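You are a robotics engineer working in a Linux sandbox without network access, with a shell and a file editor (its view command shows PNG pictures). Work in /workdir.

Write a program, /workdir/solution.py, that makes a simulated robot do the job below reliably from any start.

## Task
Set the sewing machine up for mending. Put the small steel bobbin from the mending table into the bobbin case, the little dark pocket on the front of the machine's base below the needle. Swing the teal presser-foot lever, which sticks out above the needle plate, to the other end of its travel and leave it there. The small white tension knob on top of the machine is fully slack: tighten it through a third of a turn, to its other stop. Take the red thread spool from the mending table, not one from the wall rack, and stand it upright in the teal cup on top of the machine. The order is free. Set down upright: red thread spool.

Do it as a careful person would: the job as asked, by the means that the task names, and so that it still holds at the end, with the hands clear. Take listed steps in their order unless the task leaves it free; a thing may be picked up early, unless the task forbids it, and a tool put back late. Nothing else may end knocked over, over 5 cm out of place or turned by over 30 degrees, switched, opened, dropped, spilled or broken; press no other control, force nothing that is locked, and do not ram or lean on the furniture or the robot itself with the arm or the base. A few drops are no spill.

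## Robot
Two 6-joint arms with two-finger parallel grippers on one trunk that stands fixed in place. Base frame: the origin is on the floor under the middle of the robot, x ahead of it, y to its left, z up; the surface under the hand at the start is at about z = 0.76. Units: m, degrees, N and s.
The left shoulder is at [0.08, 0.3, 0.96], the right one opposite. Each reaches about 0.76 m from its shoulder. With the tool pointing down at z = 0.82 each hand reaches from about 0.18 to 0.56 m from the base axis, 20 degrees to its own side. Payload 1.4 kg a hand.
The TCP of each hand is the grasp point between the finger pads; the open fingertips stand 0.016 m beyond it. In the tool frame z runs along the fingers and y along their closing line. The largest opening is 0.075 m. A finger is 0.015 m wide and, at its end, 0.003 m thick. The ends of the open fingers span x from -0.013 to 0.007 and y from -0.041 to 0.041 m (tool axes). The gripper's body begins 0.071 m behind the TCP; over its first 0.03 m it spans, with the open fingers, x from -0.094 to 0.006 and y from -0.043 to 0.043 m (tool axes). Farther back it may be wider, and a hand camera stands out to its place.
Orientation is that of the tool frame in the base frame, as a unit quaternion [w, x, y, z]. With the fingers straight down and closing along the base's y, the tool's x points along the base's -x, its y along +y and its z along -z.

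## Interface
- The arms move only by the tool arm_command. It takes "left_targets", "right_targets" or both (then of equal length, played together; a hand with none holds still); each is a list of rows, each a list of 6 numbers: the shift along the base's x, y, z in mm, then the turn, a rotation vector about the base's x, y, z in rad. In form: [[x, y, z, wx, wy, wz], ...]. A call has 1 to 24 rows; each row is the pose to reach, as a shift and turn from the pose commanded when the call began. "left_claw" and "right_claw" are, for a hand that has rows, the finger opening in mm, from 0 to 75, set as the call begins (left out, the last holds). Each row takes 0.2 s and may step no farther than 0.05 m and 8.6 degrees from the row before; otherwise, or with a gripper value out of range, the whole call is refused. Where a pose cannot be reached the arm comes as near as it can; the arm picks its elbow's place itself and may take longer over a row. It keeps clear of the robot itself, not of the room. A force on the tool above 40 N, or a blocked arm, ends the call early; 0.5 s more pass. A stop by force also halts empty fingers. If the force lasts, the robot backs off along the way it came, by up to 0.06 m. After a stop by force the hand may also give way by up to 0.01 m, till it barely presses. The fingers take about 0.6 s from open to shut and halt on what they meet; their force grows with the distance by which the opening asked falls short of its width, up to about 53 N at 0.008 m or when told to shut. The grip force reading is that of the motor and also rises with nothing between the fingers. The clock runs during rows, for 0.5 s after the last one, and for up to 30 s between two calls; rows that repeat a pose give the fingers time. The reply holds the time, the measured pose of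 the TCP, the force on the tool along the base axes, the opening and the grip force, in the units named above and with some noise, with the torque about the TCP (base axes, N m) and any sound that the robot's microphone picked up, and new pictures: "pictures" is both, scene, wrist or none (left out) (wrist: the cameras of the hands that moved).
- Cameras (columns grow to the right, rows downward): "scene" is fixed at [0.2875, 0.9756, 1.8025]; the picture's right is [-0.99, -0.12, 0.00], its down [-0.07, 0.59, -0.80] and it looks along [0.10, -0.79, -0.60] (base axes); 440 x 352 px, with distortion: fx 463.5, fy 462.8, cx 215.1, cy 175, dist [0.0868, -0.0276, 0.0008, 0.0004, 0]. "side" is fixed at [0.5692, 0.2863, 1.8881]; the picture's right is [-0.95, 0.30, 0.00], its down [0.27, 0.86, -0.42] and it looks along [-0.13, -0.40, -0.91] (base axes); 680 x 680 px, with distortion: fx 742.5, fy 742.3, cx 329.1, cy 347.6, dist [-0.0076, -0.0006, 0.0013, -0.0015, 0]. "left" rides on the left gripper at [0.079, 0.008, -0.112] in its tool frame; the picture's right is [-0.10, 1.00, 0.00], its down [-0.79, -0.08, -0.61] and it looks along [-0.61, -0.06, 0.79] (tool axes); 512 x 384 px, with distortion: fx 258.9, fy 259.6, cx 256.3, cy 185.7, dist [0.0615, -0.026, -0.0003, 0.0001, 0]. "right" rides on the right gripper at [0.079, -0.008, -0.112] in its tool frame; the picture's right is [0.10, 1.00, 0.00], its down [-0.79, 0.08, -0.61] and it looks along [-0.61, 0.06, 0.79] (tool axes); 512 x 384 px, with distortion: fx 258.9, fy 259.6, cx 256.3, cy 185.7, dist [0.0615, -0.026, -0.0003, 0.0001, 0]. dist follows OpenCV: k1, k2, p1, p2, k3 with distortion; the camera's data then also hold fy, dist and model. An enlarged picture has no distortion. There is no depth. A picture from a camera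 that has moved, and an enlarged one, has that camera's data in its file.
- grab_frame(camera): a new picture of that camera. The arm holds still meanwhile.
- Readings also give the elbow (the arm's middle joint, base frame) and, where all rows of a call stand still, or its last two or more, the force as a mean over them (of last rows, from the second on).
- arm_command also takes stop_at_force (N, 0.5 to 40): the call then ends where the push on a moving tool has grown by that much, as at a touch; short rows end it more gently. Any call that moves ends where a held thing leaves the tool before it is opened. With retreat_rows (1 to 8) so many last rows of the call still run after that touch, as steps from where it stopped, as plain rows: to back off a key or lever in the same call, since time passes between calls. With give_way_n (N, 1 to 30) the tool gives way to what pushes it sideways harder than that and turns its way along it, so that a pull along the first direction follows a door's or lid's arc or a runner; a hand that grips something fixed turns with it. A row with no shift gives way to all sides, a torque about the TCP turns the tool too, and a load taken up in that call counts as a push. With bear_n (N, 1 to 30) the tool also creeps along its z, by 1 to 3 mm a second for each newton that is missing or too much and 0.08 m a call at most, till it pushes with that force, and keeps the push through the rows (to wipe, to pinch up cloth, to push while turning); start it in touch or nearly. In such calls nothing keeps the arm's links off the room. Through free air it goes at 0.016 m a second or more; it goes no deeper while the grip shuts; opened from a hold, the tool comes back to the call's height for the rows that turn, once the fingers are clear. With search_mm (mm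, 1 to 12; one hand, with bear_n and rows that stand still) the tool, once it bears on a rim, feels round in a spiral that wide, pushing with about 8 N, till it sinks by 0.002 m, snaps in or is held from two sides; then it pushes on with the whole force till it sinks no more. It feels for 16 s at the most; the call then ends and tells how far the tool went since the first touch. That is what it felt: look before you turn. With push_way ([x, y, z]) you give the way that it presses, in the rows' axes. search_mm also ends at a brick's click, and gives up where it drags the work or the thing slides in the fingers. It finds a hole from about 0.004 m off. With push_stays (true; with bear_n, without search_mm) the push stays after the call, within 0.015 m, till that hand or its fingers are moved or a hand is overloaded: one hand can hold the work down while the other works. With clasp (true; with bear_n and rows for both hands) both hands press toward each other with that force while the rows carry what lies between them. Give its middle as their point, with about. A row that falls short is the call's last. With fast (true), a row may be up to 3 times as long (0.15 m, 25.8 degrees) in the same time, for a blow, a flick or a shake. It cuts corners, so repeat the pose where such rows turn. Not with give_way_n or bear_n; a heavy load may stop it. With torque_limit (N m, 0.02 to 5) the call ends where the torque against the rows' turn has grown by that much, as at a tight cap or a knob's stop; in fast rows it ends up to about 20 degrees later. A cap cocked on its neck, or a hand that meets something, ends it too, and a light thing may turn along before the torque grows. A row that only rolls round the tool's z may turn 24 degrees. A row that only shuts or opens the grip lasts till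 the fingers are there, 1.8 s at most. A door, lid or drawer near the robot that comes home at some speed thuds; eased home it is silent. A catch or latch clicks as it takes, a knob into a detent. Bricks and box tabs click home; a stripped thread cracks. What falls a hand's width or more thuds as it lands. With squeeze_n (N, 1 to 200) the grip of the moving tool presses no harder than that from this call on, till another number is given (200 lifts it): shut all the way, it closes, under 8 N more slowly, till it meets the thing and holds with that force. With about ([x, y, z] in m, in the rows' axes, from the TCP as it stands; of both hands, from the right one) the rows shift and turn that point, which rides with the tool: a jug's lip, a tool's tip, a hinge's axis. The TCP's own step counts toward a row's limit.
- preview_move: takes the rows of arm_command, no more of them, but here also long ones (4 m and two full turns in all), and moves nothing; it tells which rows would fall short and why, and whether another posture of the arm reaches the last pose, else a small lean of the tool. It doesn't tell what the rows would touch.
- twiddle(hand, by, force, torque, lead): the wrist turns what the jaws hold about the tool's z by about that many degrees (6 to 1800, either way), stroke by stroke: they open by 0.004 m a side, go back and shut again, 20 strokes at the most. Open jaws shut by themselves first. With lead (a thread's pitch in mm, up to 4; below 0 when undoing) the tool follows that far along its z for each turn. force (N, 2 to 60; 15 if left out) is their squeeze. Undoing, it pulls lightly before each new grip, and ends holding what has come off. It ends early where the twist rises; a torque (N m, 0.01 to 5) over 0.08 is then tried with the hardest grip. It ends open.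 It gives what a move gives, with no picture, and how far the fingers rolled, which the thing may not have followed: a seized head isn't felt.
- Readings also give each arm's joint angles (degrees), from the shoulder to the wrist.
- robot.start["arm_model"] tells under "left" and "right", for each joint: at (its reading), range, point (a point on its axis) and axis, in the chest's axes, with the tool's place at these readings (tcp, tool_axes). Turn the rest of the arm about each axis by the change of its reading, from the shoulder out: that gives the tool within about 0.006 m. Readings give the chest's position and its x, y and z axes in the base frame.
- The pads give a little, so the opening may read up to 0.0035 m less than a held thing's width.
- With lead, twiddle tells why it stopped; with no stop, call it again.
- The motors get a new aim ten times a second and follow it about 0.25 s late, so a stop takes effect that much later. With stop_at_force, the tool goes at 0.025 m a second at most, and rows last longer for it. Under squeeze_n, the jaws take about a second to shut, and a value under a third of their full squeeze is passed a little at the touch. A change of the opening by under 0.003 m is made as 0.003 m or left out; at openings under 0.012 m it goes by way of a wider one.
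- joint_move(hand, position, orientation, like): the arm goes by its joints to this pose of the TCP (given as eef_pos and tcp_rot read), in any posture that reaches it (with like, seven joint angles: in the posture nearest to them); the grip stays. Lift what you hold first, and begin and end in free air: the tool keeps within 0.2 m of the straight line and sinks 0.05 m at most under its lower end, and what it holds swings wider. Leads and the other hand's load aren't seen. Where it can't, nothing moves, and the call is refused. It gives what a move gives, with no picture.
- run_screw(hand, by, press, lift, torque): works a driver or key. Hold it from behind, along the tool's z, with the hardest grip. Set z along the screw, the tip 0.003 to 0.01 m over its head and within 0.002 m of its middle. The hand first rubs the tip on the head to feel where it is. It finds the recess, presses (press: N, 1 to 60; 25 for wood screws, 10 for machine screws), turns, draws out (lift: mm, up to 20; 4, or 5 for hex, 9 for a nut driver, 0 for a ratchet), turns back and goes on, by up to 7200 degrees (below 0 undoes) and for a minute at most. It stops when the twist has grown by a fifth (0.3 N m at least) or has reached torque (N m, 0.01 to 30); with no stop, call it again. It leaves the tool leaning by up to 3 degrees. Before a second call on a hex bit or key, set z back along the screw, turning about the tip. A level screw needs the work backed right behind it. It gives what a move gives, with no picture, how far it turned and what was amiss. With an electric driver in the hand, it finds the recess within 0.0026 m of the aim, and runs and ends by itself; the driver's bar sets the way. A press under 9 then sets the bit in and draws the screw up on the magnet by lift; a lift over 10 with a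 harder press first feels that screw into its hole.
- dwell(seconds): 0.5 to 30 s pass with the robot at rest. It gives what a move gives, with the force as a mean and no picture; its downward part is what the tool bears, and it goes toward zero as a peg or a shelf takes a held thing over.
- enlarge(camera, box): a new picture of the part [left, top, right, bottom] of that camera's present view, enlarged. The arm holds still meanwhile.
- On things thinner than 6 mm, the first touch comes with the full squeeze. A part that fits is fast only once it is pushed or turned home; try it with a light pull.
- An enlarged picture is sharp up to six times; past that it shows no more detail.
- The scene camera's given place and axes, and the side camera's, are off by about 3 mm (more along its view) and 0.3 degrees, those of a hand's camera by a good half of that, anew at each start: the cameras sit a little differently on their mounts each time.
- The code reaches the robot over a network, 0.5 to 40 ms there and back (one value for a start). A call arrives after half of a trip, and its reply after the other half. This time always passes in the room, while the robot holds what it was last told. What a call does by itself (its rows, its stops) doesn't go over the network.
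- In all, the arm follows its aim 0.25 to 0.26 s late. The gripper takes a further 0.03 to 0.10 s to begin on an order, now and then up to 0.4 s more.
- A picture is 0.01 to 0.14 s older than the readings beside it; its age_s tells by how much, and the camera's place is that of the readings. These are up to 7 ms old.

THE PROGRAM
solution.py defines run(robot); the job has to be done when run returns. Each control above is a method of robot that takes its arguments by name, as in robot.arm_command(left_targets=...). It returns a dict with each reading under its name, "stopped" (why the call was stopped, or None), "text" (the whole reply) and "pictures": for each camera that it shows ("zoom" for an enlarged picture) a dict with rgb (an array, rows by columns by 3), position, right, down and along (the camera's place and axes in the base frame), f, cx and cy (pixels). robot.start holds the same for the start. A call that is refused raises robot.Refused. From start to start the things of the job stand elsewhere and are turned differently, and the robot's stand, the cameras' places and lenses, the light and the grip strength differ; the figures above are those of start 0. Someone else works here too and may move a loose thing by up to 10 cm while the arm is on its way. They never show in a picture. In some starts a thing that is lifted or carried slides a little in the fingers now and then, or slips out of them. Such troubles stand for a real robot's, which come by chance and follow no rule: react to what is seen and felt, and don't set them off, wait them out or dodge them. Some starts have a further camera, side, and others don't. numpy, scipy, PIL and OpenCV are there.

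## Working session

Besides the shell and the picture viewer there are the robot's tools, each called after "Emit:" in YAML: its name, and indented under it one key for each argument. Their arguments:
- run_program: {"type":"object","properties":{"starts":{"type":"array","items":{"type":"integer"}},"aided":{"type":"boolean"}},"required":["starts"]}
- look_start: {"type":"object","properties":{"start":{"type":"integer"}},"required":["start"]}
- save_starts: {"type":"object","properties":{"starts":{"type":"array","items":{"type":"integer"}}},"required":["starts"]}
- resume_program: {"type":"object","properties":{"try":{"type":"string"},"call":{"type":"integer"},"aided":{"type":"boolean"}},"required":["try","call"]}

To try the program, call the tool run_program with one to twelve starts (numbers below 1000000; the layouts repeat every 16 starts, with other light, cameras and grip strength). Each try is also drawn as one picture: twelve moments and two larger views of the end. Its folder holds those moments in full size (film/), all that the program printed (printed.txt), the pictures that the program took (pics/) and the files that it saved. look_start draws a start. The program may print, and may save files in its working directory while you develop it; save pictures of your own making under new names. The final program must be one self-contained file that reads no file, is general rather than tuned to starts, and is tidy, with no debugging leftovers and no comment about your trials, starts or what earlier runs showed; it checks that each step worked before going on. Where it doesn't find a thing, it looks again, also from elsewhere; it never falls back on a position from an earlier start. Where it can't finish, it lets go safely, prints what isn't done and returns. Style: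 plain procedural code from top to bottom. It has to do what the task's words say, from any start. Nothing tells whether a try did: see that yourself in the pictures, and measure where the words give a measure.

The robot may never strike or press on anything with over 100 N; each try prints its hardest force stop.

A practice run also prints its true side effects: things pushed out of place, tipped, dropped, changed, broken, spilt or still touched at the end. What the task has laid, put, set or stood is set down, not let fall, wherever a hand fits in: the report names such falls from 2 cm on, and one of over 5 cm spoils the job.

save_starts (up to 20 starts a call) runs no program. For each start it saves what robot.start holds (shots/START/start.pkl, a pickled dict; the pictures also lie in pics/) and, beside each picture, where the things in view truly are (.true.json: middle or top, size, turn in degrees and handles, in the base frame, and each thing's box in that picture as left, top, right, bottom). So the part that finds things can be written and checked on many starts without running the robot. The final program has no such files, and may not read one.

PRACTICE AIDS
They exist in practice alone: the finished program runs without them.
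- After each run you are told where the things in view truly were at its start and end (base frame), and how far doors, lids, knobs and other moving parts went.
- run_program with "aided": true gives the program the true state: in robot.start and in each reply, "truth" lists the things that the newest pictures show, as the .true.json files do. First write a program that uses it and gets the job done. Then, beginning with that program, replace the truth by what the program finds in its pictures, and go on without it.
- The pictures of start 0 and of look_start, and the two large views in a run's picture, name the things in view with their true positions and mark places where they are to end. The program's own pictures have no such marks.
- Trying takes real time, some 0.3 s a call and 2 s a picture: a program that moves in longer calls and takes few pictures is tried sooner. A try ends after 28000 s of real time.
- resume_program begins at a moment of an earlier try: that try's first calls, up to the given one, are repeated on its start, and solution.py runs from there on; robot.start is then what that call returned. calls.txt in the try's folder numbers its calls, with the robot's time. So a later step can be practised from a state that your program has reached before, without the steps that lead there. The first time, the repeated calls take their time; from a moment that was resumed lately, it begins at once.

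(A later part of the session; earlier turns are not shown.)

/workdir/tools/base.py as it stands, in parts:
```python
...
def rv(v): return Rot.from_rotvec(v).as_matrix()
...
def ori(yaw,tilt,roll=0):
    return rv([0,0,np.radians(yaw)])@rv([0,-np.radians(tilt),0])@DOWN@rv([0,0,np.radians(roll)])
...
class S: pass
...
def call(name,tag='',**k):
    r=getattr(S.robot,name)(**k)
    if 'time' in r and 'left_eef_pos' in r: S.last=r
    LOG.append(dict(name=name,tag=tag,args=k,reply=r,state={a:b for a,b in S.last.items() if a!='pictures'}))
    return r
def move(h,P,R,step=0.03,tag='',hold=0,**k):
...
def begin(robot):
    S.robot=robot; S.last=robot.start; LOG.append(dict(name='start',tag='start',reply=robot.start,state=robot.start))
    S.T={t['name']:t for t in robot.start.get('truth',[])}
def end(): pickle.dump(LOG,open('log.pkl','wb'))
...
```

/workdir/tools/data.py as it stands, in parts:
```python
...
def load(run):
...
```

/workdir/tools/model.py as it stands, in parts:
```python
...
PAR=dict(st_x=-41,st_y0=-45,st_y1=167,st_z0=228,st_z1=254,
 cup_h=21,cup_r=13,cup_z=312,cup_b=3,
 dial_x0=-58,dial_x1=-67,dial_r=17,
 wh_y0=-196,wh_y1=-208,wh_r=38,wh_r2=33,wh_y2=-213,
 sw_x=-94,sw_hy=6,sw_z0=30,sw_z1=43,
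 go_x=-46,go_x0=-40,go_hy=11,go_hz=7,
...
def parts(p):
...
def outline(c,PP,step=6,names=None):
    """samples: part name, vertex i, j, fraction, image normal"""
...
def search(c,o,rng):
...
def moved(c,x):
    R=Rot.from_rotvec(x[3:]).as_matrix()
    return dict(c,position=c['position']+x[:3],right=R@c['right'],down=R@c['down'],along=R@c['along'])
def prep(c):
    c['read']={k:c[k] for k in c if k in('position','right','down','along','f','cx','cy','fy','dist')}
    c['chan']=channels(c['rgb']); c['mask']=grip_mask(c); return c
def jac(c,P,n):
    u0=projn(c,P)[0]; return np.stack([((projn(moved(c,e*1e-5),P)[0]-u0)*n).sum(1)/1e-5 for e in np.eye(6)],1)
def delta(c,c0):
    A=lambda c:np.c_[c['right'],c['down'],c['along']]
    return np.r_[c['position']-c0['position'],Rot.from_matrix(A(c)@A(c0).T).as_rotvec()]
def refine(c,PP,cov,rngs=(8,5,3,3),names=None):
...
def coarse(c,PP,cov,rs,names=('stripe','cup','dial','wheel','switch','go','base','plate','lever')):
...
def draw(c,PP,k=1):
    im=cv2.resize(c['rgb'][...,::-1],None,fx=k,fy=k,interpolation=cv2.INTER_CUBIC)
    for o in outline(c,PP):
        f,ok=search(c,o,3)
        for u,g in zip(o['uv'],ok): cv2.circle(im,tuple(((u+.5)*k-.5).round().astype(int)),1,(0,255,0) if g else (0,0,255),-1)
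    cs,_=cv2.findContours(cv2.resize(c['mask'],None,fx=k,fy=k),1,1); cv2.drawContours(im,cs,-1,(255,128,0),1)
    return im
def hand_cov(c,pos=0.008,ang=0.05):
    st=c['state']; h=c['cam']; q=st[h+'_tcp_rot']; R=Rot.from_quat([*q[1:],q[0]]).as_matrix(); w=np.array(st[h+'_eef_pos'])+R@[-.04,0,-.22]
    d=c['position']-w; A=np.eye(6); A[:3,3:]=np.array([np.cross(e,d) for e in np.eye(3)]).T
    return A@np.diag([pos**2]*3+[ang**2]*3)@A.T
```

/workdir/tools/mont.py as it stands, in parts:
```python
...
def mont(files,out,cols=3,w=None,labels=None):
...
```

View /workdir/tmp/m.png

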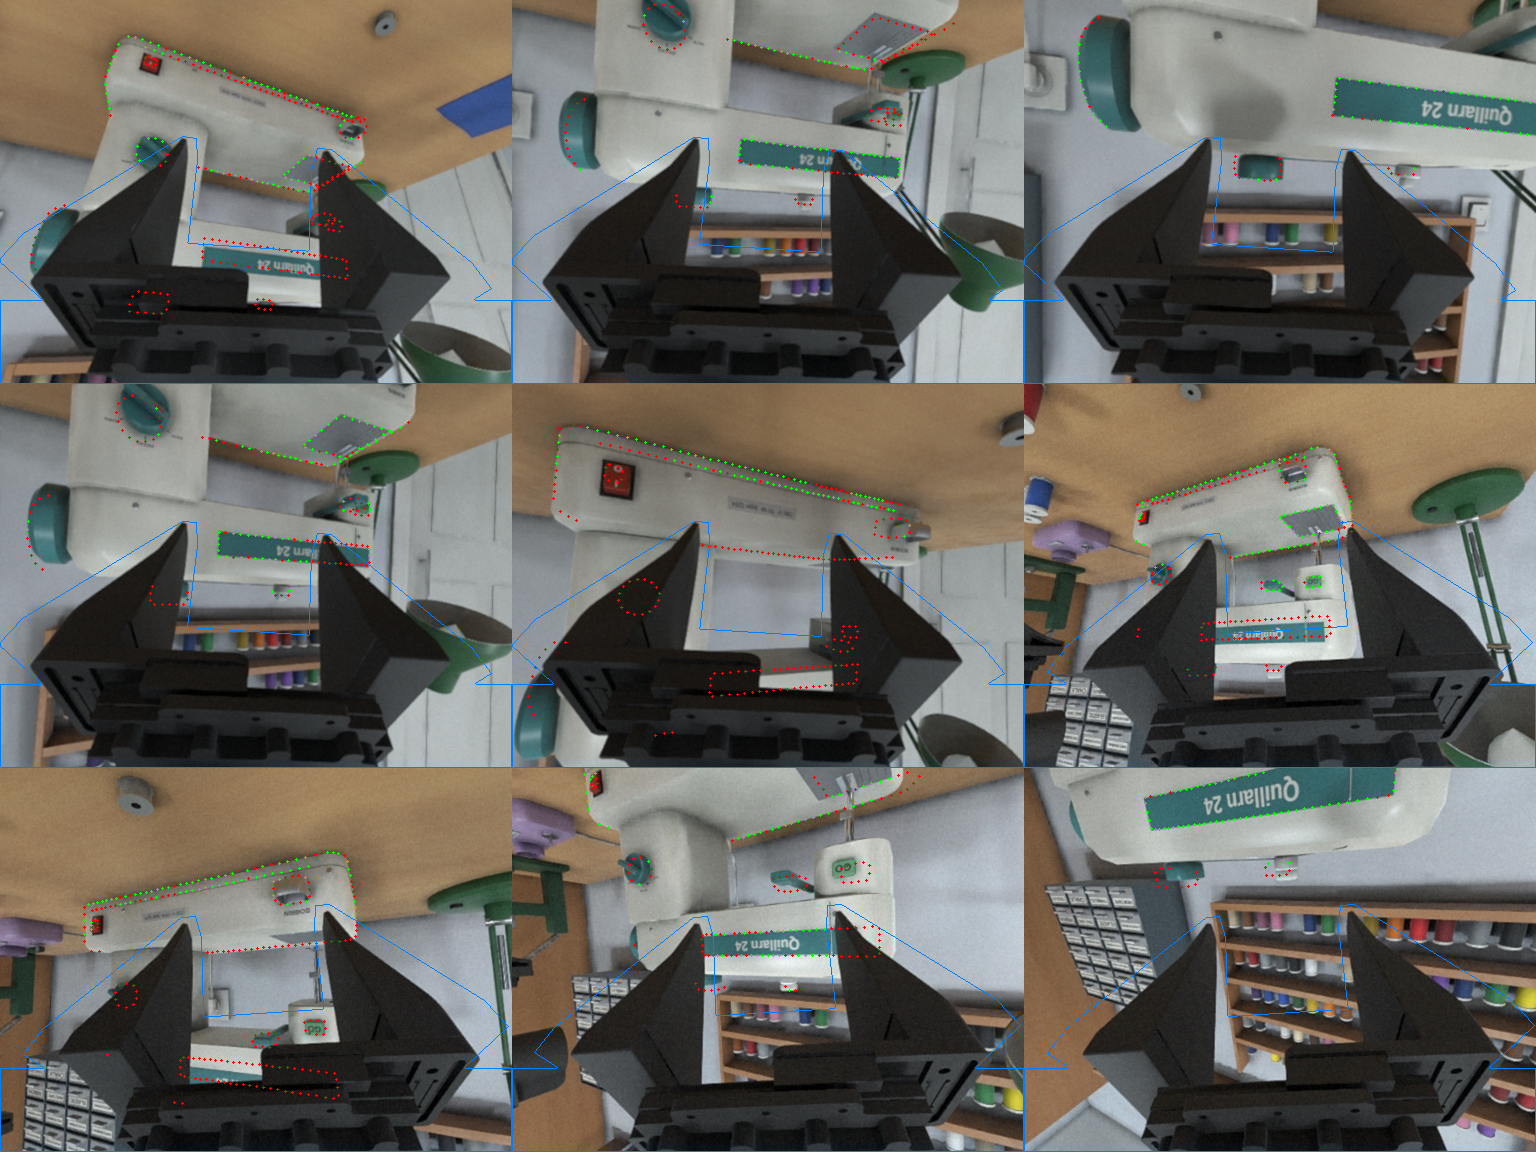

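```bash
cd /workdir; cat > tools/ba.py <<'E'
import sys; sys.path.insert(0,'tools')
from data import *; from model import *; from mont import mont
import model
rs=np.random.default_rng(0)
def groups(runs):
    G=[]
    for run in runs:
        V,T,L=load(run); d={}
        for v in V:
            if v['cam'] in('left','right'):
                if v['tag'] in('start','r8'): continue
                key=v['tag'].rstrip('z')
            else:
                if not v['zoom'] or v['tag'] not in ('all','top','low'): continue
                key=v['cam']
            d.setdefault(key,[]).append(prep(v))
        for k,ims in d.items():
            fixed=k in('side','scene')
            G.append(dict(key=run+k,ims=ims,fixed=fixed,x=np.zeros(6),cov=np.diag([.003**2]*3+[.005**2]*3) if fixed else hand_cov(ims[0],0.012)))
    return G
def init(G,PP):
    for g in G:
        c=g['ims'][0]
        best=None
        for k in range(2):
            c1=coarse(c,PP,g['cov'],rs); c1,n,H=refine(c1,PP,g['cov'])
            if best is None or n>best[0]: best=(n,c1)
        g['x']=delta(best[1],c)
def step(G,par,rng,free):
    PP=parts(par); dP={}
    for k in free:
        q=parts(dict(par,**{k:par[k]+0.01})); dP[k]={n:(q[n][1]-PP[n][1])/0.01 for n in PP}
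    n=len(free); H=np.zeros((n+6*len(G),)*2); b=np.zeros(len(H)); H[:n,:n]+=np.eye(n)/4**2; allr={}
    for gi,g in enumerate(G):
        s=slice(n+6*gi,n+6*gi+6); Pi=np.linalg.inv(g['cov']); H[s,s]+=Pi; b[s]-=Pi@g['x']; g['n']=0
        for c0 in g['ims']:
            c=moved(c0,g['x'])
            for o in outline(c,PP):
                rg=rng*(1.5 if c['zoom'] else 1)
                f,ok=search(c,o,rg)
                if not ok.any(): continue
                P=o['P'][ok]+c['O']; N=o['n'][ok]; r=((f[ok]-o['uv'][ok])*N).sum(1); J=jac(c,P,N)
                Jp=np.stack([-(J[:,:3]*(dP[k][o['name']][o['i'][ok]]*(1-o['fr'][ok,None])+dP[k][o['name']][o['j'][ok]]*o['fr'][ok,None])).sum(1) for k in free],1)
                w=1/(1+(r/(rg/3))**2)**2/2.**2
                A=np.c_[Jp,J]; idx=np.r_[np.arange(n),np.arange(s.start,s.stop)]
                H[np.ix_(idx,idx)]+=A.T@(A*w[:,None]); b[idx]+=A.T@(w*r); allr.setdefault(o['name'],[]).append(r); g['n']+=(abs(r)<1).sum()
    d=np.linalg.solve(H,b)
    for k,v in zip(free,d): par[k]+=v
    for gi,g in enumerate(G): g['x']+=d[n+6*gi:n+6*gi+6]
    return {k:(len(np.concatenate(v)),round(float(np.median(np.abs(np.concatenate(v)))),2)) for k,v in allr.items()}
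if __name__=='__main__':
    G=groups(['006_start21','006_start1000','006_start4','006_start12']); par=dict(PAR)
    free=[k for k in par if k not in('pl_z',)]
    for rnd in range(3):
        init(G,parts(par))
        for rng in ((10,10,8,8,6,6,5,4) if rnd<2 else (6,5,4,3,3,3,3)): st=step(G,par,rng,free)
        print(st)
    print({k:round(float(v),1) for k,v in par.items()}); json.dump(par,open('tools/par.json','w'))
    pickle.dump([(g['key'],g['x'],g['n']) for g in G],open('tmp/poses.pkl','wb'))
    PP=parts(par); g={x['key']:x for x in G}
    mont([draw(moved(g['006_start21'+k]['ims'][i],g['006_start21'+k]['x']),PP) for k,i in [('r0',0),('r1',1),('r3',1),('r7',0),('l1',1),('l2',1),('l4',1),('l5',1),('r4',1)]],'tmp/m.png',3,512)
E
time python3 tools/ba.py
```

```text
{'stripe': (5273, 0.23), 'cup': (820, 0.36), 'wheel': (220, 0.47), 'go': (439, 0.29), 'plate': (1489, 0.19), 'base': (3102, 0.2), 'lever': (593, 0.4), 'knob': (971, 0.7), 'pocket': (790, 0.8), 'seam': (1398, 0.12), 'dial': (429, 0.41), 'switch': (171, 0.38)}
{'stripe': (5245, 0.23), 'cup': (870, 0.34), 'wheel': (224, 0.43), 'go': (442, 0.3), 'plate': (1481, 0.18), 'base': (3126, 0.19), 'lever': (602, 0.41), 'knob': (1050, 0.53), 'pocket': (828, 0.72), 'seam': (1403, 0.12), 'dial': (433, 0.4), 'switch': (174, 0.37)}
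{'stripe': (5022, 0.2), 'cup': (803, 0.31), 'wheel': (202, 0.34), 'go': (409, 0.31), 'plate': (1439, 0.16), 'base': (2933, 0.17), 'lever': (561, 0.38), 'knob': (919, 0.45), 'pocket': (712, 0.54), 'seam': (1382, 0.11), 'dial': (383, 0.35), 'switch': (150, 0.36)}
{'st_x': -48.1, 'st_y0': -49.8, 'st_y1': 160.1, 'st_z0': 236.1, 'st_z1': 261.8, 'cup_h': 20.8, 'cup_r': 14.6, 'cup_z': 311.7, 'cup_b': 4.1, 'dial_x0': -60.0, 'dial_x1': -70.0, 'dial_r': 19.4, 'wh_y0': -195.1, 'wh_y1': -209.1, 'wh_r': 39.3, 'wh_r2': 33.4, 'wh_y2': -214.8, 'sw_x': -92.8, 'sw_hy': 8.4, 'sw_z0': 24.4, 'sw_z1': 47.9, 'go_x': -46.2, 'go_x0': -42.6, 'go_hy': 10.5, 'go_hz': 7.5, 'pl_x0': -49.7, 'pl_x1': 40.6, 'pl_y0': 99.8, 'pl_y1': 184.9, 'pl_z': 70.5, 'b_x0': -89.9, 'b_x1': 89.6, 'b_y0': -195.0, 'b_y1': 195.0, 'b_r': 24.5, 'b_z0': 1.7, 'b_z1': 61.9, 'b_c': 4.5, 'lv_x0': -91.7, 'lv_x1': -68.6, 'lv_hy': 9.4, 'lv_hz': 3.4, 'kn_r': 11.8, 'kn_z': 303.2, 'pk_h': 13.8, 'pk_r': 4.8, 'pk_z0': 25.8, 'pk_z1': 46.5, 'seam_z': 13.9, 'seam_x': -90.4}
real	1m28.809s
user	1m23.009s
sys	0m7.067s
```

View /workdir/tmp/m.png

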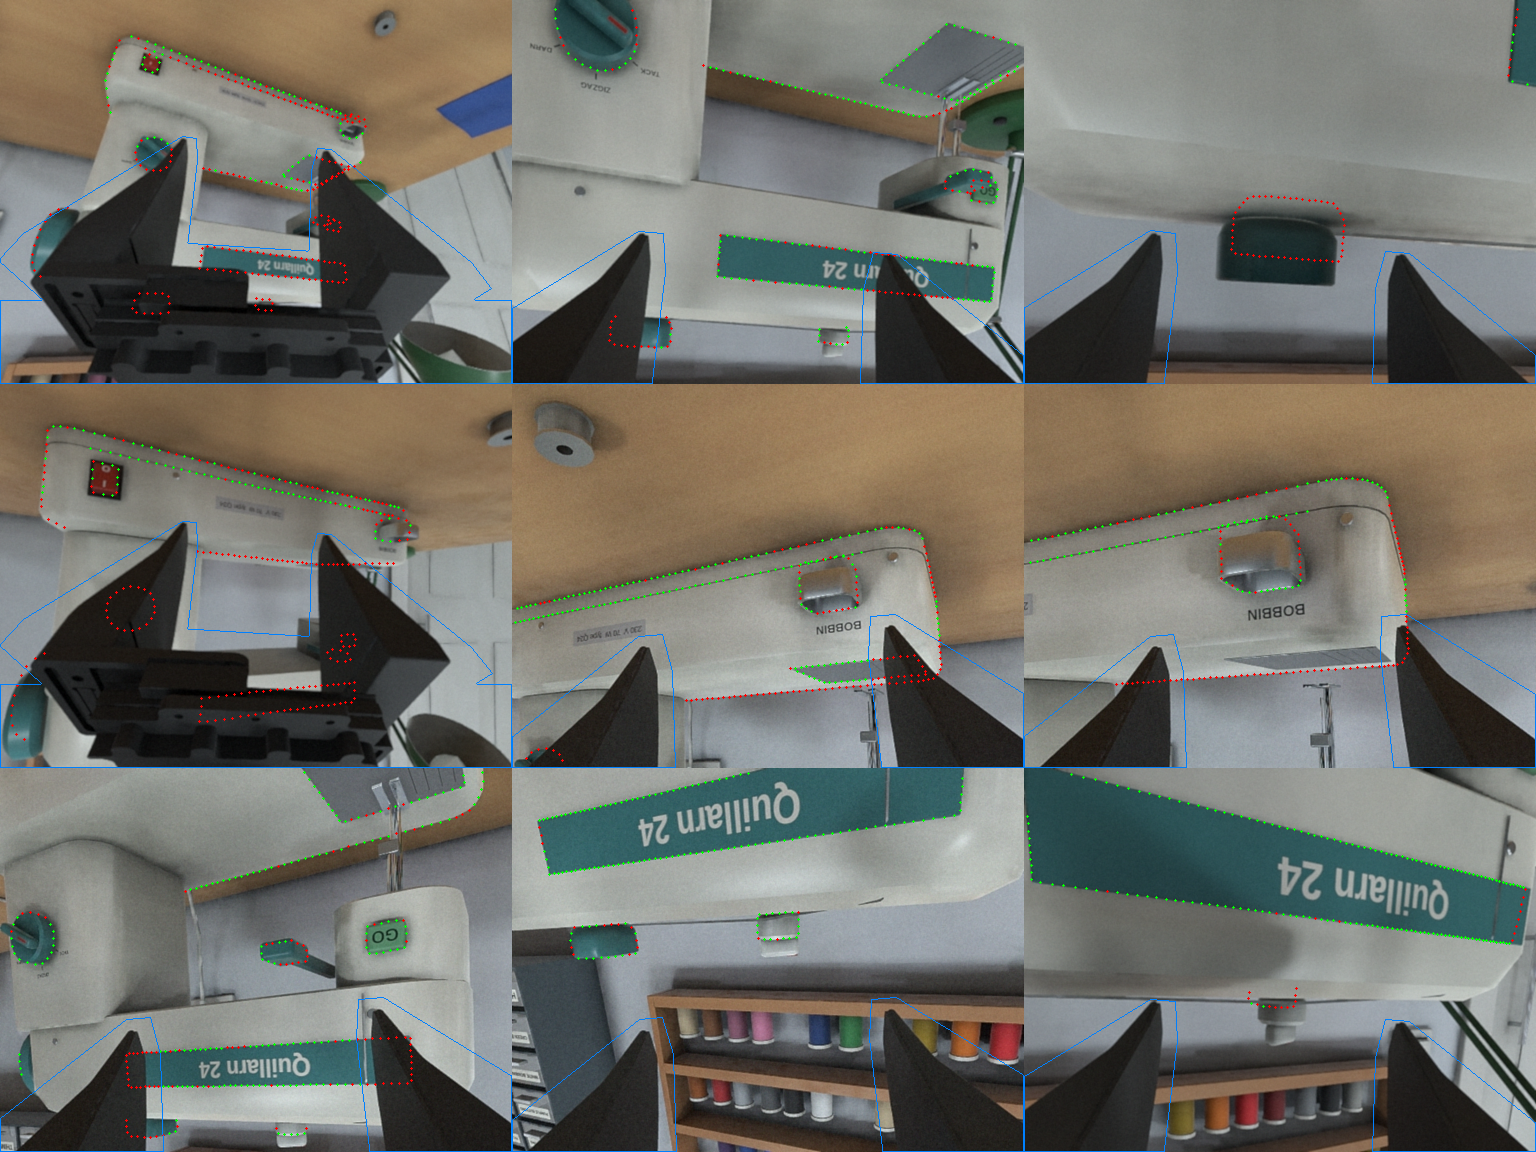

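```bash
cd /workdir; cat > tools/t2.py <<'E'
import sys; sys.path.insert(0,'tools')
from ba import *; from kin import fk,IDX
np.set_printoptions(suppress=True,linewidth=200)
G=groups(['006_start21','006_start1000','006_start4','006_start12']); PP=parts(PAR)
X={k:(x,n) for k,x,n in pickle.load(open('tmp/poses.pkl','rb'))}
out=[]
for g in G:
    x,n=X[g['key']]
    if g['fixed']: print(g['key'],n,(x[:3]*1000).round(1),np.degrees(x[3:]).round(2)); continue
    c0=g['ims'][0]; h=c0['cam']; m=load(c0['run'])[2][0]['reply']['arm_model'][h] if not out or out[-1]['run']!=c0['run'] or out[-1]['h']!=h else m
    H=np.zeros((6,6))
    for c in g['ims']:
        c=moved(c,x)
        for o in outline(c,PP):
            if o['name'] in('pocket','knob'): continue
            f,ok=search(c,o,2)
            if ok.any(): J=jac(c,o['P'][ok]+c['O'],o['n'][ok]); H+=J.T@J
    q=np.array(c0['state'][h+'_joint angles']); p,R=fk(m,q); Jq=[]
    for j in IDX:
        dq=q.copy(); dq[j]+=0.01; p2,R2=fk(m,dq); w=Rot.from_matrix(R2@R.T).as_rotvec()/0.01
        Jq.append(np.r_[(p2-p)/0.01+np.cross(w,c0['position']-p),w])
    Jq=np.array(Jq).T; d=np.linalg.solve(Jq,x); sg=np.sqrt(np.diag(np.linalg.inv(Jq.T@H@Jq+np.eye(6)/100)))
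    tcp=x[:3]+Rot.from_rotvec(x[3:]).apply(p-c0['position'])-(p-c0['position'])
    out.append(dict(run=c0['run'],h=h,x=x,H=H,q=q,Jq=Jq,key=g['key']))
    if sg.max()<1.3: print(g['key'][9:],n,'q',q[IDX].round(0),'dq',d.round(1),'sg',sg.max().round(1),'tcp',(tcp*1000).round(0),np.degrees(x[3:]).round(1),'fk',(1000*np.linalg.norm(p-c0['state'][h+'_eef_pos'])).round(1))
pickle.dump(out,open('tmp/meas.pkl','wb'))
E
python3 tools/t2.py
```

```text
006_start21side 811 [-4.7 -3.1  3.1] [ 0.05 -0.05 -0.02]
006_start21scene 310 [-0.9 -2.  -2.2] [ 0.08 -0.13 -0.05]
21r1 321 q [ 37. -13. 116.  19. 109.  12.] dq [-4.3  4.1 -1.8  3.8 -4.7  0.4] sg 0.2 tcp [ 10. -12. -26.] [-1.4  6.4 -0.6] fk 0.1
21r2 135 q [ 24.   0. 101.  15. 103.   6.] dq [-2.4  5.3 -4.6  6.3 -3.2  1.8] sg 0.5 tcp [ 10.  -6. -27.] [ 0.1  7.2 -0.4] fk 0.9
21r6 104 q [ 35. -12. 114.  21. 102.   8.] dq [-4.3  4.  -1.8  3.9 -4.3  0.6] sg 0.4 tcp [  9. -13. -26.] [-1.2  6.6 -1. ] fk 0.2
21l0 110 q [ 31. -14. 121.  38.  96.  10.] dq [-0.1 -1.   1.3 -2.1 -1.1  1.1] sg 0.6 tcp [ 1. -4.  1.] [-2.3 -0.8  0.4] fk 0.3
21l1 237 q [ 34.   4. 140.  -8. 100.  10.] dq [-0.4 -0.9  0.4 -0.9 -1.7  0.8] sg 0.6 tcp [ 1. -4.  5.] [-2.3 -0.3 -0.2] fk 0.6
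21l2 185 q [ 28.  17. 132. -18. 100.   8.] dq [-0.3 -0.7  0.8 -1.4 -1.6  0.9] sg 1.0 tcp [ 0. -3.  4.] [-2.2 -0.6 -0.3] fk 0.6
21l4 265 q [ 32.  -5. 120.  11.  96.   4.] dq [ 0.2 -1.1  1.4 -1.9 -0.9  1. ] sg 0.2 tcp [-3. -4.  3.] [-2.1 -0.8 -0.3] fk 0.4
21l5 220 q [ 30.  -2. 111.  -2.  95.   2.] dq [-0.4 -0.8 -0.1  0.  -1.6  1.1] sg 0.5 tcp [-2. -1.  7.] [-1.8 -0.1 -0.7] fk 0.2
006_start1000side 470 [-1.8  0.4 -1.3] [-0.09  0.09 -0.13]
006_start1000scene 523 [ 3.1  2.1 -5.3] [ 0.11  0.04 -0.28]
1000r0 123 q [ 38.  -4. 106.  44. 100.  15.] dq [-1.7  1.3  0.   1.7 -0.9  2.3] sg 0.6 tcp [ -1.  -8. -11.] [-0.   3.3 -3. ] fk 0.4
1000r1 310 q [ 37. -13. 116.  19. 109.  12.] dq [-1.5  1.3  0.3  1.3 -1.9  2.3] sg 0.2 tcp [  1.  -4. -15.] [ 0.9  3.4 -1.1] fk 0.7
1000r2 137 q [ 24.   0. 101.  15. 102.   6.] dq [-1.1  2.2 -2.   3.4 -1.6  3.1] sg 0.6 tcp [  2.  -1. -14.] [ 2.   4.1 -1. ] fk 0.5
1000r4 238 q [31. 10. 96.  2. 90.  0.] dq [-1.5  2.3 -2.4  4.5 -1.9  3.4] sg 0.7 tcp [  4.  -4. -18.] [ 1.   5.7 -0.7] fk 0.7
1000r6 118 q [ 35. -12. 114.  21. 102.   8.] dq [-2.   1.2  0.2  1.5 -2.1  2.3] sg 0.4 tcp [  1.  -6. -15.] [ 1.   3.7 -1.4] fk 0.7
1000l0 96 q [ 31. -14. 121.  39.  96.   9.] dq [-0.3  1.   0.3  0.8  1.8 -1.3] sg 0.6 tcp [ 1.  9. -7.] [3.  0.7 0.3] fk 0.4
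1000l4 314 q [ 32.  -5. 120.  11.  96.   4.] dq [ 0.6  1.2  0.2  0.9  2.4 -0.8] sg 0.2 tcp [ -1.   4. -12.] [3.  0.9 0.8] fk 0.2
1000l5 223 q [ 30.  -2. 112.  -2.  95.   2.] dq [ 0.7  1.2 -0.9  2.9  2.3 -0.4] sg 0.7 tcp [ -1.   2. -13.] [2.6 2.2 1.4] fk 0.4
1000l6 208 q [30. 17. 89.  1. 95.  1.] dq [ 0.7  1.5 -1.2  2.6  2.3 -0.5] sg 1.1 tcp [  0.   0. -15.] [2.5 2.1 1.3] fk 0.2
006_start4side 810 [-0.4 -1.  -1.7] [ 0.04 -0.19  0.07]
006_start4scene 282 [-0.1 -1.6 -0.7] [-0.12 -0.01 -0.05]
4r0 140 q [ 25.  -1. 103.  43.  92.   4.] dq [ 0.6 -1.6  1.3 -1.7  0.5 -1.6] sg 0.5 tcp [-0.  1.  5.] [-0.4 -2.3  1.6] fk 0.5
4r1 234 q [ 24.  -9. 113.  16.  98.   4.] dq [ 0.9 -2.1  1.6 -1.6  0.5 -1.9] sg 0.2 tcp [-5.  2.  7.] [-1.  -2.5  1.4] fk 0.6
4r2 130 q [14.  7. 94. 15. 94.  2.] dq [ 0.5 -1.6  1.1 -0.9  0.2 -2. ] sg 0.5 tcp [-4.  1.  9.] [-1.5 -1.8  1.2] fk 0.3
4r6 100 q [ 22.  -8. 111.  20.  91.   1.] dq [ 0.4 -2.1  1.7 -1.7  0.1 -2. ] sg 0.5 tcp [-4. -1.  7.] [-0.9 -2.6  1.4] fk 0.3
4r7 225 q [ 22.   8. 138. -21.  92.   1.] dq [ 0.4 -2.   0.9 -0.5  0.4 -1.7] sg 0.7 tcp [-1. -0.  9.] [-1. -2.  1.] fk 0.8
4l0 114 q [ 34.   1. 107.  37.  98.  12.] dq [ 0.2 -3.5  3.1 -3.  -1.4  4.9] sg 0.7 tcp [-6. -6.  8.] [-5.5 -1.2  3. ] fk 0.2
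4l1 250 q [ 37.  18. 122.  -4. 102.  12.] dq [-0.4 -3.4  3.5 -3.2 -2.1  4.4] sg 0.5 tcp [-6. -3. 11.] [-6.  -0.5  2.1] fk 0.5
4l2 184 q [ 31.  29. 114. -12. 102.  10.] dq [-0.2 -3.3  4.4 -4.3 -1.9  4.4] sg 0.9 tcp [-8. -4. 11.] [-6.  -1.2  1.5] fk 0.5
4l4 256 q [ 35.  10. 104.  12.  98.   6.] dq [ 0.4 -3.8  4.4 -4.  -1.3  4.3] sg 0.2 tcp [-11.  -4.  10.] [-5.8 -0.9  1.1] fk 0.6
4l5 173 q [33. 13. 95. -0. 98.  2.] dq [-0.  -3.6  3.8 -3.  -1.9  4.1] sg 0.5 tcp [-13.  -2.  14.] [-5.6 -0.4 -0.5] fk 0.6
006_start12side 724 [-2.1  0.5  1. ] [-0.   -0.25  0.21]
006_start12scene 543 [ 3.5 -0.4 -7.3] [0.04 0.17 0.08]
12r0 127 q [ 39.  11.  89.  46. 101.  16.] dq [-0.8  0.4  0.6  0.4 -0.6 -1. ] sg 0.6 tcp [-0. -6. -7.] [-1.   1.2  0.4] fk 0.5
12r1 292 q [ 39.   3. 102.  17. 111.  12.] dq [-0.7  0.1  1.2 -0.3 -1.4 -1.3] sg 0.2 tcp [ -0.  -4. -10.] [-1.2  1.   1.1] fk 0.2
12r2 133 q [ 27.  15.  84.  18. 106.   8.] dq [-0.6  0.9 -0.8  1.7 -1.3 -0.6] sg 0.7 tcp [ 1. -2. -8.] [-0.8  1.7  0.8] fk 0.5
12r4 215 q [33. 25. 76.  7. 93.  1.] dq [-0.9  1.2 -1.3  2.3 -1.5 -0.6] sg 0.6 tcp [  3.  -4. -10.] [-1.3  1.8  0.7] fk 0.3
12r6 119 q [ 37.   3. 101.  20. 104.   9.] dq [-1.   0.2  1.1 -0.1 -1.5 -1.3] sg 0.4 tcp [  1.  -5. -10.] [-1.   1.   0.9] fk 0.7
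12l0 143 q [ 17.  -9. 117.  37.  88.  -3.] dq [ 1.  -4.5  3.3 -3.3  0.9  0.4] sg 0.6 tcp [-4. -3. 10.] [-0.9 -4.4 -0.1] fk 0.7
12l1 209 q [ 21.   9. 134.  -8.  91.   0.] dq [ 1.4 -4.2  3.6 -3.3  1.2  0.3] sg 0.6 tcp [-6. -4. 15.] [-0.9 -3.9 -0.3] fk 0.4
12l2 192 q [ 17.  22. 125. -17.  92.   1.] dq [ 1.  -3.6  4.  -4.   0.5 -0.1] sg 0.9 tcp [-7. -5. 15.] [-0.7 -3.5 -0.6] fk 0.5
12l4 250 q [ 20.  -0. 115.  10.  86.  -3.] dq [ 1.7 -4.6  4.4 -4.2  1.5  0.1] sg 0.2 tcp [-11.  -5.  14.] [-0.8 -4.4 -0.4] fk 0.4
12l5 162 q [ 19.   3. 106.  -2.  84.  -2.] dq [ 1.3 -4.3  3.9 -3.5  0.9 -0.3] sg 0.8 tcp [-14.  -4.  17.] [-0.8 -3.8 -0.5] fk 0.5
```

```bash
cd /workdir; cat > tools/t3.py <<'E'
import sys; sys.path.insert(0,'tools')
from ba import *; from kin import fk,IDX
np.set_printoptions(suppress=True,linewidth=200)
def grav(m,q):
    p,R,pts=fk(m,q,allp=True); pts=[pts[i] for i in IDX]; ax=[]
    for j in IDX:
        dq=q.copy(); dq[j]+=0.01; ax.append(Rot.from_matrix(fk(m,dq)[1]@R.T).as_rotvec()/np.radians(0.01))
    ms=[(1,(pts[1]+pts[2])/2,1.4),(2,(pts[2]+pts[3])/2,1.0),(3,pts[4],0.45),(4,pts[5],0.35),(5,p+R@[-.04,0,-.085],0.6)]
    return np.array([sum(ax[j]@np.cross(c-pts[j],[0,0,-9.81*w]) for k,c,w in ms if k>=j) for j in range(6)])
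def campose(c0,m,q,dq,mount):
    h=c0['cam']; p0,R0=fk(m,q); qq=q.copy(); qq[IDX]+=dq; p1,R1=fk(m,qq); Rr=R1@R0.T
    st=c0['state']; p=np.array(st[h+'_eef_pos']); pn=p+p1-p0
    pos=pn+Rr@(c0['position']-p)+R1@mount[:3]; w=Rot.from_matrix(R1@Rot.from_rotvec(mount[3:]).as_matrix()@R1.T@Rr).as_rotvec()
    return np.r_[pos-c0['position'],w]
G=groups(['006_start21','006_start1000','006_start4','006_start12']); PP=parts(PAR)
X={k:(x,n) for k,x,n in pickle.load(open('tmp/poses.pkl','rb'))}
def meas(g,x,rng,cov):
    x0=x.copy(); Pi=np.linalg.inv(cov)
    for rg in rng:
        H=np.zeros((6,6)); b=np.zeros(6)
        for c in g['ims']:
            c=moved(c,x)
            for o in outline(c,PP):
                if o['name'] in('pocket',): continue
                f,ok=search(c,o,rg)
                if ok.any():
                    J=jac(c,o['P'][ok]+c['O'],o['n'][ok]); r=((f-o['uv'])*o['n']).sum(1)[ok]; w=1/(1+(r/(rg/3))**2)**2
                    H+=J.T@(J*w[:,None]); b+=J.T@(w*r)
        d=np.linalg.solve(H+Pi,b-Pi@(x-x0)); xm=x+np.linalg.solve(H+Pi*1e-3,b); x=x+d
    return xm,H
from scipy.optimize import least_squares
for run in ['006_start21','006_start1000','006_start4','006_start12']:
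  L=load(run)[2]
  for h in('right','left'):
    m=L[0]['reply']['arm_model'][h]; gs=[g for g in G if g['key'].startswith(run+h[0]) and not g['fixed'] and g['ims'][0]['run']==run]
    for g in gs:
        g['q']=np.array(g['ims'][0]['state'][h+'_joint angles']); g['tau']=grav(m,g['q']); g['xm'],g['H']=meas(g,X[g['key']][0],(3,3),g['cov'])
    pred=lambda g,t,e=0:campose(g['ims'][0],m,g['q'],t[:6]+t[6:12]*g['tau']+e,t[12:18])
    sig=np.r_[[3]*6,.01,.3,.3,.5,.5,.5,[.0015]*3,[.003]*3]
    use=[g for g in gs if g['key'][-2:] in('r0','r1','r6','l0','l1','l4','l5')]
    for rnd in range(2):
        for g in use: w,U=np.linalg.eigh(g['H']); g['S']=(U*np.sqrt(np.maximum(w,0))).T
        n=len(use)
        r=least_squares(lambda t:np.concatenate([t[:18]/sig,t[18:]/0.15]+[g['S']@(pred(g,t,t[18+6*i:24+6*i])-g['xm']) for i,g in enumerate(use)]),np.zeros(18+6*n),x_scale=np.r_[sig,[.15]*6*n])
        t=r.x
        if rnd==0:
            for g in gs:
                g['xp']=pred(g,t); g['xm'],g['H']=meas(g,g['xp'],(12,8,5,3,3),hand_cov(g['ims'][0],.002,.008))
            use=gs
    print(run,h,'off',t[:6].round(1),'k',t[7:12].round(2),'mount',(t[12:15]*1000).round(1),np.degrees(t[15:18]).round(2))
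    E=t[18:].reshape(-1,6); print('    rms e',np.sqrt((E**2).mean(0)).round(2),'| cam pos corr',[round(float(np.linalg.norm(pred(g,t,e)[:3]-pred(g,t)[:3])*1000),1) for g,e in zip(use,E)], 'first-round err',[round(float(np.linalg.norm(pred(g,t,e)[:3]-g['xp'][:3])*1000),1) for g,e in zip(use,E)])
print([g['tau'].round(1) for g in gs])
E
python3 tools/t3.py
```

```text
006_start21 right off [-2.6  3.7 -3.6  4.4 -2.6  0.9] k [-0.05  0.34 -0.13  0.03  0.  ] mount [-3.8 -5.4  3.7] [-0.1   0.11  0.16]
    rms e [0.27 0.25 0.16 0.18 0.26 0.28] | cam pos corr [2.3, 1.8, 0.5, 1.2, 4.8, 5.2, 1.1, 1.0] first-round err [1.6, 1.7, 2.3, 4.0, 8.3, 2.7, 1.5, 4.8]
006_start21 left off [-0.2 -1.6  1.  -2.1 -1.3  1. ] k [0.04 0.06 0.47 0.01 0.  ] mount [-0.9 -0.1  1.9] [ 0.01  0.07 -0.  ]
    rms e [0.08 0.06 0.08 0.1  0.06 0.07] | cam pos corr [0.4, 0.4, 0.8, 0.6, 1.2, 0.5] first-round err [0.4, 0.3, 2.1, 0.8, 0.6, 3.2]
006_start1000 right off [-0.8  1.6 -1.   1.7 -0.9  2.8] k [-0.08  0.25 -0.14 -0.14  0.  ] mount [-2.4 -2.5  0.9] [-0.09  0.    0.08]
    rms e [0.19 0.08 0.13 0.12 0.16 0.18] | cam pos corr [2.0, 0.5, 2.9, 1.0, 1.5, 1.6, 0.6, 0.2] first-round err [0.9, 2.0, 5.4, 3.7, 3.7, 5.9, 1.3, 2.8]
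006_start1000 left off [ 0.8  0.1 -1.5  0.9  2.7 -0.5] k [ 0.04  0.31  0.6  -0.11 -0.  ] mount [-0.9  0.6  4.4] [ 0.01  0.11 -0.02]
    rms e [0.12 0.08 0.07 0.12 0.09 0.06] | cam pos corr [0.4, 1.0, 0.6, 0.7, 1.2, 0.8] first-round err [0.5, 1.3, 2.0, 0.8, 1.6, 1.9]
006_start4 right off [ 0.4 -2.6  1.3 -2.2  0.2 -1.9] k [0.1  0.05 0.46 0.03 0.  ] mount [-0.1  0.4  0.4] [-0.02 -0.02 -0.02]
    rms e [0.13 0.07 0.05 0.05 0.04 0.06] | cam pos corr [0.5, 1.2, 0.3, 1.0, 1.3, 1.4, 0.2, 0.5] first-round err [0.9, 0.6, 1.0, 1.0, 2.5, 2.9, 0.9, 1.5]
006_start4 left off [-0.4 -4.   3.2 -4.3 -1.9  4.2] k [ 0.09  0.06  0.56 -0.08 -0.  ] mount [ 2.  -1.3 -1.2] [ 0.02 -0.09  0.03]
    rms e [0.14 0.09 0.1  0.11 0.1  0.15] | cam pos corr [0.8, 0.8, 1.1, 1.3, 1.4, 1.4] first-round err [1.2, 1.7, 3.2, 0.8, 0.8, 3.9]
006_start12 right off [-0.4  0.8 -0.6  0.4 -0.9 -1. ] k [-0.04  0.2  -0.19 -0.05  0.  ] mount [-0.1 -1.9 -0.4] [-0.07 -0.04  0.05]
    rms e [0.17 0.05 0.1  0.11 0.13 0.19] | cam pos corr [1.8, 0.4, 1.5, 2.7, 1.2, 2.2, 0.6, 1.2] first-round err [1.0, 1.6, 3.0, 4.7, 1.5, 4.8, 0.8, 1.8]
006_start12 left off [ 0.9 -5.5  3.7 -4.   0.8 -0.1] k [ 0.19  0.02  0.3   0.02 -0.  ] mount [ 1.1 -2.8 -0.1] [-0.05 -0.01  0.08]
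    rms e [0.16 0.07 0.09 0.09 0.06 0.13] | cam pos corr [0.8, 0.3, 1.6, 1.1, 0.8, 1.3] first-round err [0.7, 0.9, 3.0, 0.7, 0.5, 2.5]
[array([-0. ,  4.5,  5.7,  1.1,  0. ,  0. ]), array([-0. ,  6.1,  4.9,  1.3, -0. ,  0. ]), array([-0. ,  7.8,  4.7,  1.3, -0. ,  0. ]), array([0. , 6. , 6. , 1.4, 0. , 0. ]), array([0. , 6.7, 6.3, 1.6, 0. , 0. ]), array([-0. ,  9.3,  6.3,  1.6,  0. ,  0. ])]
```

```bash
cd /workdir; python3 - <<'E'
s=open('tools/t3.py').read()
s=s.replace("g['tau']=grav(m,g['q']);","g['tau']=grav(m,g['q']); g['te']=text(m,g['q'],g['ims'][0]['state'],h); g['dir']=lastdir(L,g['ims'][0]['state'],h);")
s=s.replace("def campose","""def text(m,q,st,h):
    p,R=fk(m,q); o=[]
    for j in IDX:
        dq=q.copy(); dq[j]+=0.01; p2,R2=fk(m,dq); o.append(((p2-p)@st[h+'_force']+Rot.from_matrix(R2@R.T).as_rotvec()@st[h+'_moment'])/np.radians(0.01))
    return np.array(o)
def lastdir(L,st,h):
    b=np.zeros(6); q=None
    for e in L:
        if e['state']['time']>st['time']: break
        qq=np.array(e['state'][h+'_joint angles'])[IDX]
        if q is not None: b=np.clip(b+(qq-q)/0.3,-1,1)
        q=qq
    return b
ALL=[]
def campose""")
s=s.replace("    E=t[18:]","    ALL.append((t[18:].reshape(-1,6),np.array([g['te'] for g in use]),np.array([g['dir'] for g in use])))\n    E=t[18:]")
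s=s.replace("print([g['tau'].round(1) for g in gs])","""
E,T,D=[np.vstack([a[k]-a[k].mean(0) for a in ALL]) for k in range(3)]
for j in range(6): print(j,'corr tau',np.corrcoef(E[:,j],T[:,j])[0,1].round(2),'slope',np.polyfit(T[:,j],E[:,j],1)[0].round(3),'std tau',T[:,j].std().round(2),'corr dir',np.corrcoef(E[:,j],D[:,j])[0,1].round(2),np.polyfit(D[:,j],E[:,j],1)[0].round(3))
print(np.c_[ALL[0][0][:,0],ALL[0][1][:,0],ALL[0][2][:,0],ALL[0][0][:,4],ALL[0][1][:,4],ALL[0][2][:,4]].round(2))
""").replace("    print(run,h,'off'","    0 and print(run,h,'off'").replace("; print('    rms e'","; 0 and print('    rms e'").replace("t[18:]/0.15","t[18:]/0.3")
open('tools/t3b.py','w').write(s)
E
python3 tools/t3b.py
python3 - <<'E'
import sys,os; sys.path.insert(0,'/workdir/tools'); os.chdir('/workdir')
from base import *; from mont import mont
L=pickle.load(open('runs/005_start14/log.pkl','rb'))
L2=pickle.load(open('runs/006_start21/log.pkl','rb'))
ims=[]
for e in L2:
    if e['tag'] in('r7z','l2z'):
        ims.append(cv2.resize((255*(e['reply']['pictures']['zoom']['rgb'][215:315]/255.)**0.6).astype('u1')[...,::-1],None,fx=3,fy=3,interpolation=cv2.INTER_CUBIC))
cv2.imwrite('tmp/m.png',np.vstack(ims))
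E
```

```text
0 corr tau 0.51 slope 0.266 std tau 0.32 corr dir -0.6 -0.111
1 corr tau 0.26 slope 0.053 std tau 0.63 corr dir 0.04 0.005
2 corr tau -0.12 slope -0.015 std tau 1.32 corr dir -0.09 -0.016
3 corr tau -0.06 slope -0.013 std tau 0.86 corr dir -0.09 -0.02
4 corr tau 0.16 slope 0.229 std tau 0.12 corr dir 0.14 0.027
5 corr tau -0.1 slope -0.413 std tau 0.05 corr dir -0.31 -0.077
[[-0.15 -0.23  1.    0.77  0.08  1.  ]
 [ 0.09  0.75 -0.   -0.35 -0.31  1.  ]
 [-0.06  0.1  -1.   -0.24 -0.   -1.  ]
 [ 0.13  0.02 -1.   -0.05  0.05 -1.  ]
 [-0.46 -0.63  1.    0.11  0.23 -1.  ]
 [ 0.12  0.03 -1.   -0.05 -0.04 -1.  ]
 [-0.03 -0.27  1.   -0.23  0.05  1.  ]
 [ 0.33 -0.01 -0.   -0.    0.13  0.  ]]
```

```bash
cd /workdir; cat > tools/t4.py <<'E'
import sys; sys.path.insert(0,'tools')
from data import *; from kin import *
np.set_printoptions(suppress=True,linewidth=200,precision=2)
def series(run,h):
    L=pickle.load(open(glob.glob(f'runs/{run}*/log.pkl')[0],'rb')); m=L[0]['reply']['arm_model'][h]; st=L[0]['state']
    q=np.array(st[h+'_joint angles']); p,R=fk(m,q); out=[]; qc=q
    for e in L:
        if e['name']=='arm_command' and h+'_targets' in e['args']:
            r=np.array(e['args'][h+'_targets'][-1]); p=p+r[:3]/1000; R=rv(r[3:])@R
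            qn=np.array(e['state'][h+'_joint angles']); qc2,err=ik(m,p,R,qn)
            out.append(((qc2-qc)[IDX],(qn-q)[IDX],(qc2-qn)[IDX],e['state'][h+'_force'],err)); q=qn; qc=qc2
    return out
if __name__=='__main__':
  for a,b,c,F,err in series('006_start4','right'): print('dcmd',a.round(1),'dq',b.round(1),'e',c,F,round(err,1))
E
python3 tools/t4.py
```

```text
dcmd [ 24.4 -27.6   9.5 -16.9   2.2   4.1] dq [ 23.8 -27.2   9.5 -16.6   1.7   3.5] e [ 0.57 -0.45 -0.01 -0.27  0.52  0.6 ] [1.1, -2.0, -1.8] 0.0
dcmd [ 0.5 -0.4 -0.1 -0.2  0.5  0.6] dq [ 0.6 -0.6  0.1 -0.2  0.4  0.7] e [ 0.52 -0.28 -0.21 -0.24  0.66  0.5 ] [2.2, 0.3, -0.8] 0.0
dcmd [ -1.   -7.7  10.3 -27.2   5.2   0.3] dq [ -0.2  -7.4   9.9 -27.1   5.4   0.9] e [-0.23 -0.61  0.21 -0.38  0.47 -0.07] [1.2, 0.5, 1.6] 0.0
dcmd [-0.9 -0.6  0.5 -0.1 -0.5 -0.5] dq [-1.  -0.7  0.6 -0.4 -0.2 -0.3] e [-0.09 -0.47  0.08 -0.11  0.18 -0.24] [1.2, 0.7, -1.6] 0.0
dcmd [ -9.9  16.1 -19.4  -0.8  -4.5  -2.8] dq [ -9.9  14.8 -18.6  -0.7  -4.2  -2.9] e [-0.1   0.84 -0.75 -0.17 -0.1  -0.18] [-4.7, 0.5, -3.5] 0.0
dcmd [ 0.   1.2 -1.   0.3 -0.3 -0. ] dq [ 0.1  1.4 -0.7 -0.2  0.1  0.1] e [-0.19  0.63 -1.    0.28 -0.46 -0.32] [-6.5, -1.9, -4.4] 0.0
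dcmd [ -2.4  19.1 -29.    9.9  -2.5  -1.1] dq [ -2.3  18.7 -29.    9.7  -2.4  -1. ] e [-0.34  1.05 -0.95  0.52 -0.6  -0.43] [-8.1, -0.6, -4.4] 0.0
dcmd [-0.2  0.1  0.7 -0.2 -0.  -0.1] dq [-0.4  0.4 -0.1  0.1 -0.5 -0.5] e [-0.13  0.79 -0.19  0.21 -0.11 -0.06] [-1.1, 0.4, 0.5] 0.0
dcmd [ 10.1 -11.4  25.  -21.3  -9.1  -3. ] dq [ 10.1  -9.7  24.1 -20.3  -8.5  -2.6] e [-0.12 -0.88  0.73 -0.78 -0.67 -0.5 ] [6.6, 2.6, 2.7] 0.0
dcmd [ 0.  -1.6  0.5 -0.6 -0.7 -0.4] dq [ 0.  -2.   1.2 -1.1 -0.5 -0.4] e [-0.09 -0.51  0.05 -0.31 -0.85 -0.51] [4.8, 1.1, 0.5] 0.0
dcmd [  0.3  17.6 -23.2   3.7   0.1   0.4] dq [  0.2  16.3 -22.4   3.1  -0.3  -0.1] e [ 0.01  0.83 -0.77  0.29 -0.4  -0.04] [-4.9, -2.3, -2.3] 0.0
dcmd [ 0.1  1.4 -1.1  0.8  0.4  0.5] dq [ 0.   1.6 -1.3  0.8 -0.2  0.2] e [ 0.06  0.67 -0.59  0.26  0.15  0.29] [-3.2, -1.6, -0.3] 0.0
dcmd [  0.2 -40.4  45.   11.3  10.    3.6] dq [  0.  -39.3  44.5  10.3   9.7   3.4] e [ 0.26 -0.41 -0.05  1.23  0.46  0.51] [4.8, 1.8, 2.4] 0.0
dcmd [ 0.3 -1.1 -0.1  1.7  0.5  0.2] dq [ 0.2 -1.2  0.1  2.1  0.3  0.3] e [ 0.31 -0.3  -0.29  0.79  0.69  0.38] [4.2, 0.9, 0.6] 0.0
dcmd [  0.   15.5  26.7 -39.8   0.1  -0. ] dq [  0.3  14.1  26.6 -38.4   0.6   0.2] e [ 0.06  1.1  -0.15 -0.62  0.22  0.15] [1.0, -0.5, 3.7] 0.0
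dcmd [-0.2  1.9 -0.3 -1.3 -0.5 -0.3] dq [ 0.   2.   0.  -2.   0.1  0. ] e [-0.14  0.99 -0.46  0.04 -0.36 -0.17] [-2.3, -2.7, 2.2] 0.0
dcmd [-21.8   2.2 -40.7  83.4  -1.8  -1.3] dq [-21.6   2.7 -41.   83.5  -2.3  -0.9] e [-0.3   0.53 -0.14 -0.04  0.19 -0.53] [-6.7, 1.1, -3.0] 0.0
dcmd [-0.3 -0.3  0.1  0.1  0.4 -0.3] dq [-0.4  0.1 -0.1  0.1  0.2 -0.4] e [-0.18  0.14  0.02 -0.04  0.4  -0.44] [-0.8, 1.1, -0.2] 0.0
```

```bash
cd /workdir; cat tools/base.py > solution.py; cat >> solution.py <<'E'
def run(robot):
    begin(robot); S.verbose=0
    h='right'
    move(h,[0.45,-0.2,1.05],ori(10,45))
    move(h,[0.66,-0.19,1.18],ori(10,72))
    def step(d,n=1,hold=0): call('arm_command',right_targets=[[*(np.array(d)*min(1,(i+1)/n)),0,0,0] for i in range(n+hold)])
    for ax in (2,1,0):
        for sgn in (-1,1):
            for k in range(7):
                d=np.zeros(3); d[ax]=3*sgn; step(d)
            step([0,0,0],1,5)
    move(h,[0.45,-0.1,0.90],ori(20,55))
    for ax in (2,1,0):
        for sgn in (-1,1):
            for k in range(7):
                d=np.zeros(3); d[ax]=3*sgn; step(d)
            step([0,0,0],1,5)
    end()
E
```

```text
(no output)
```

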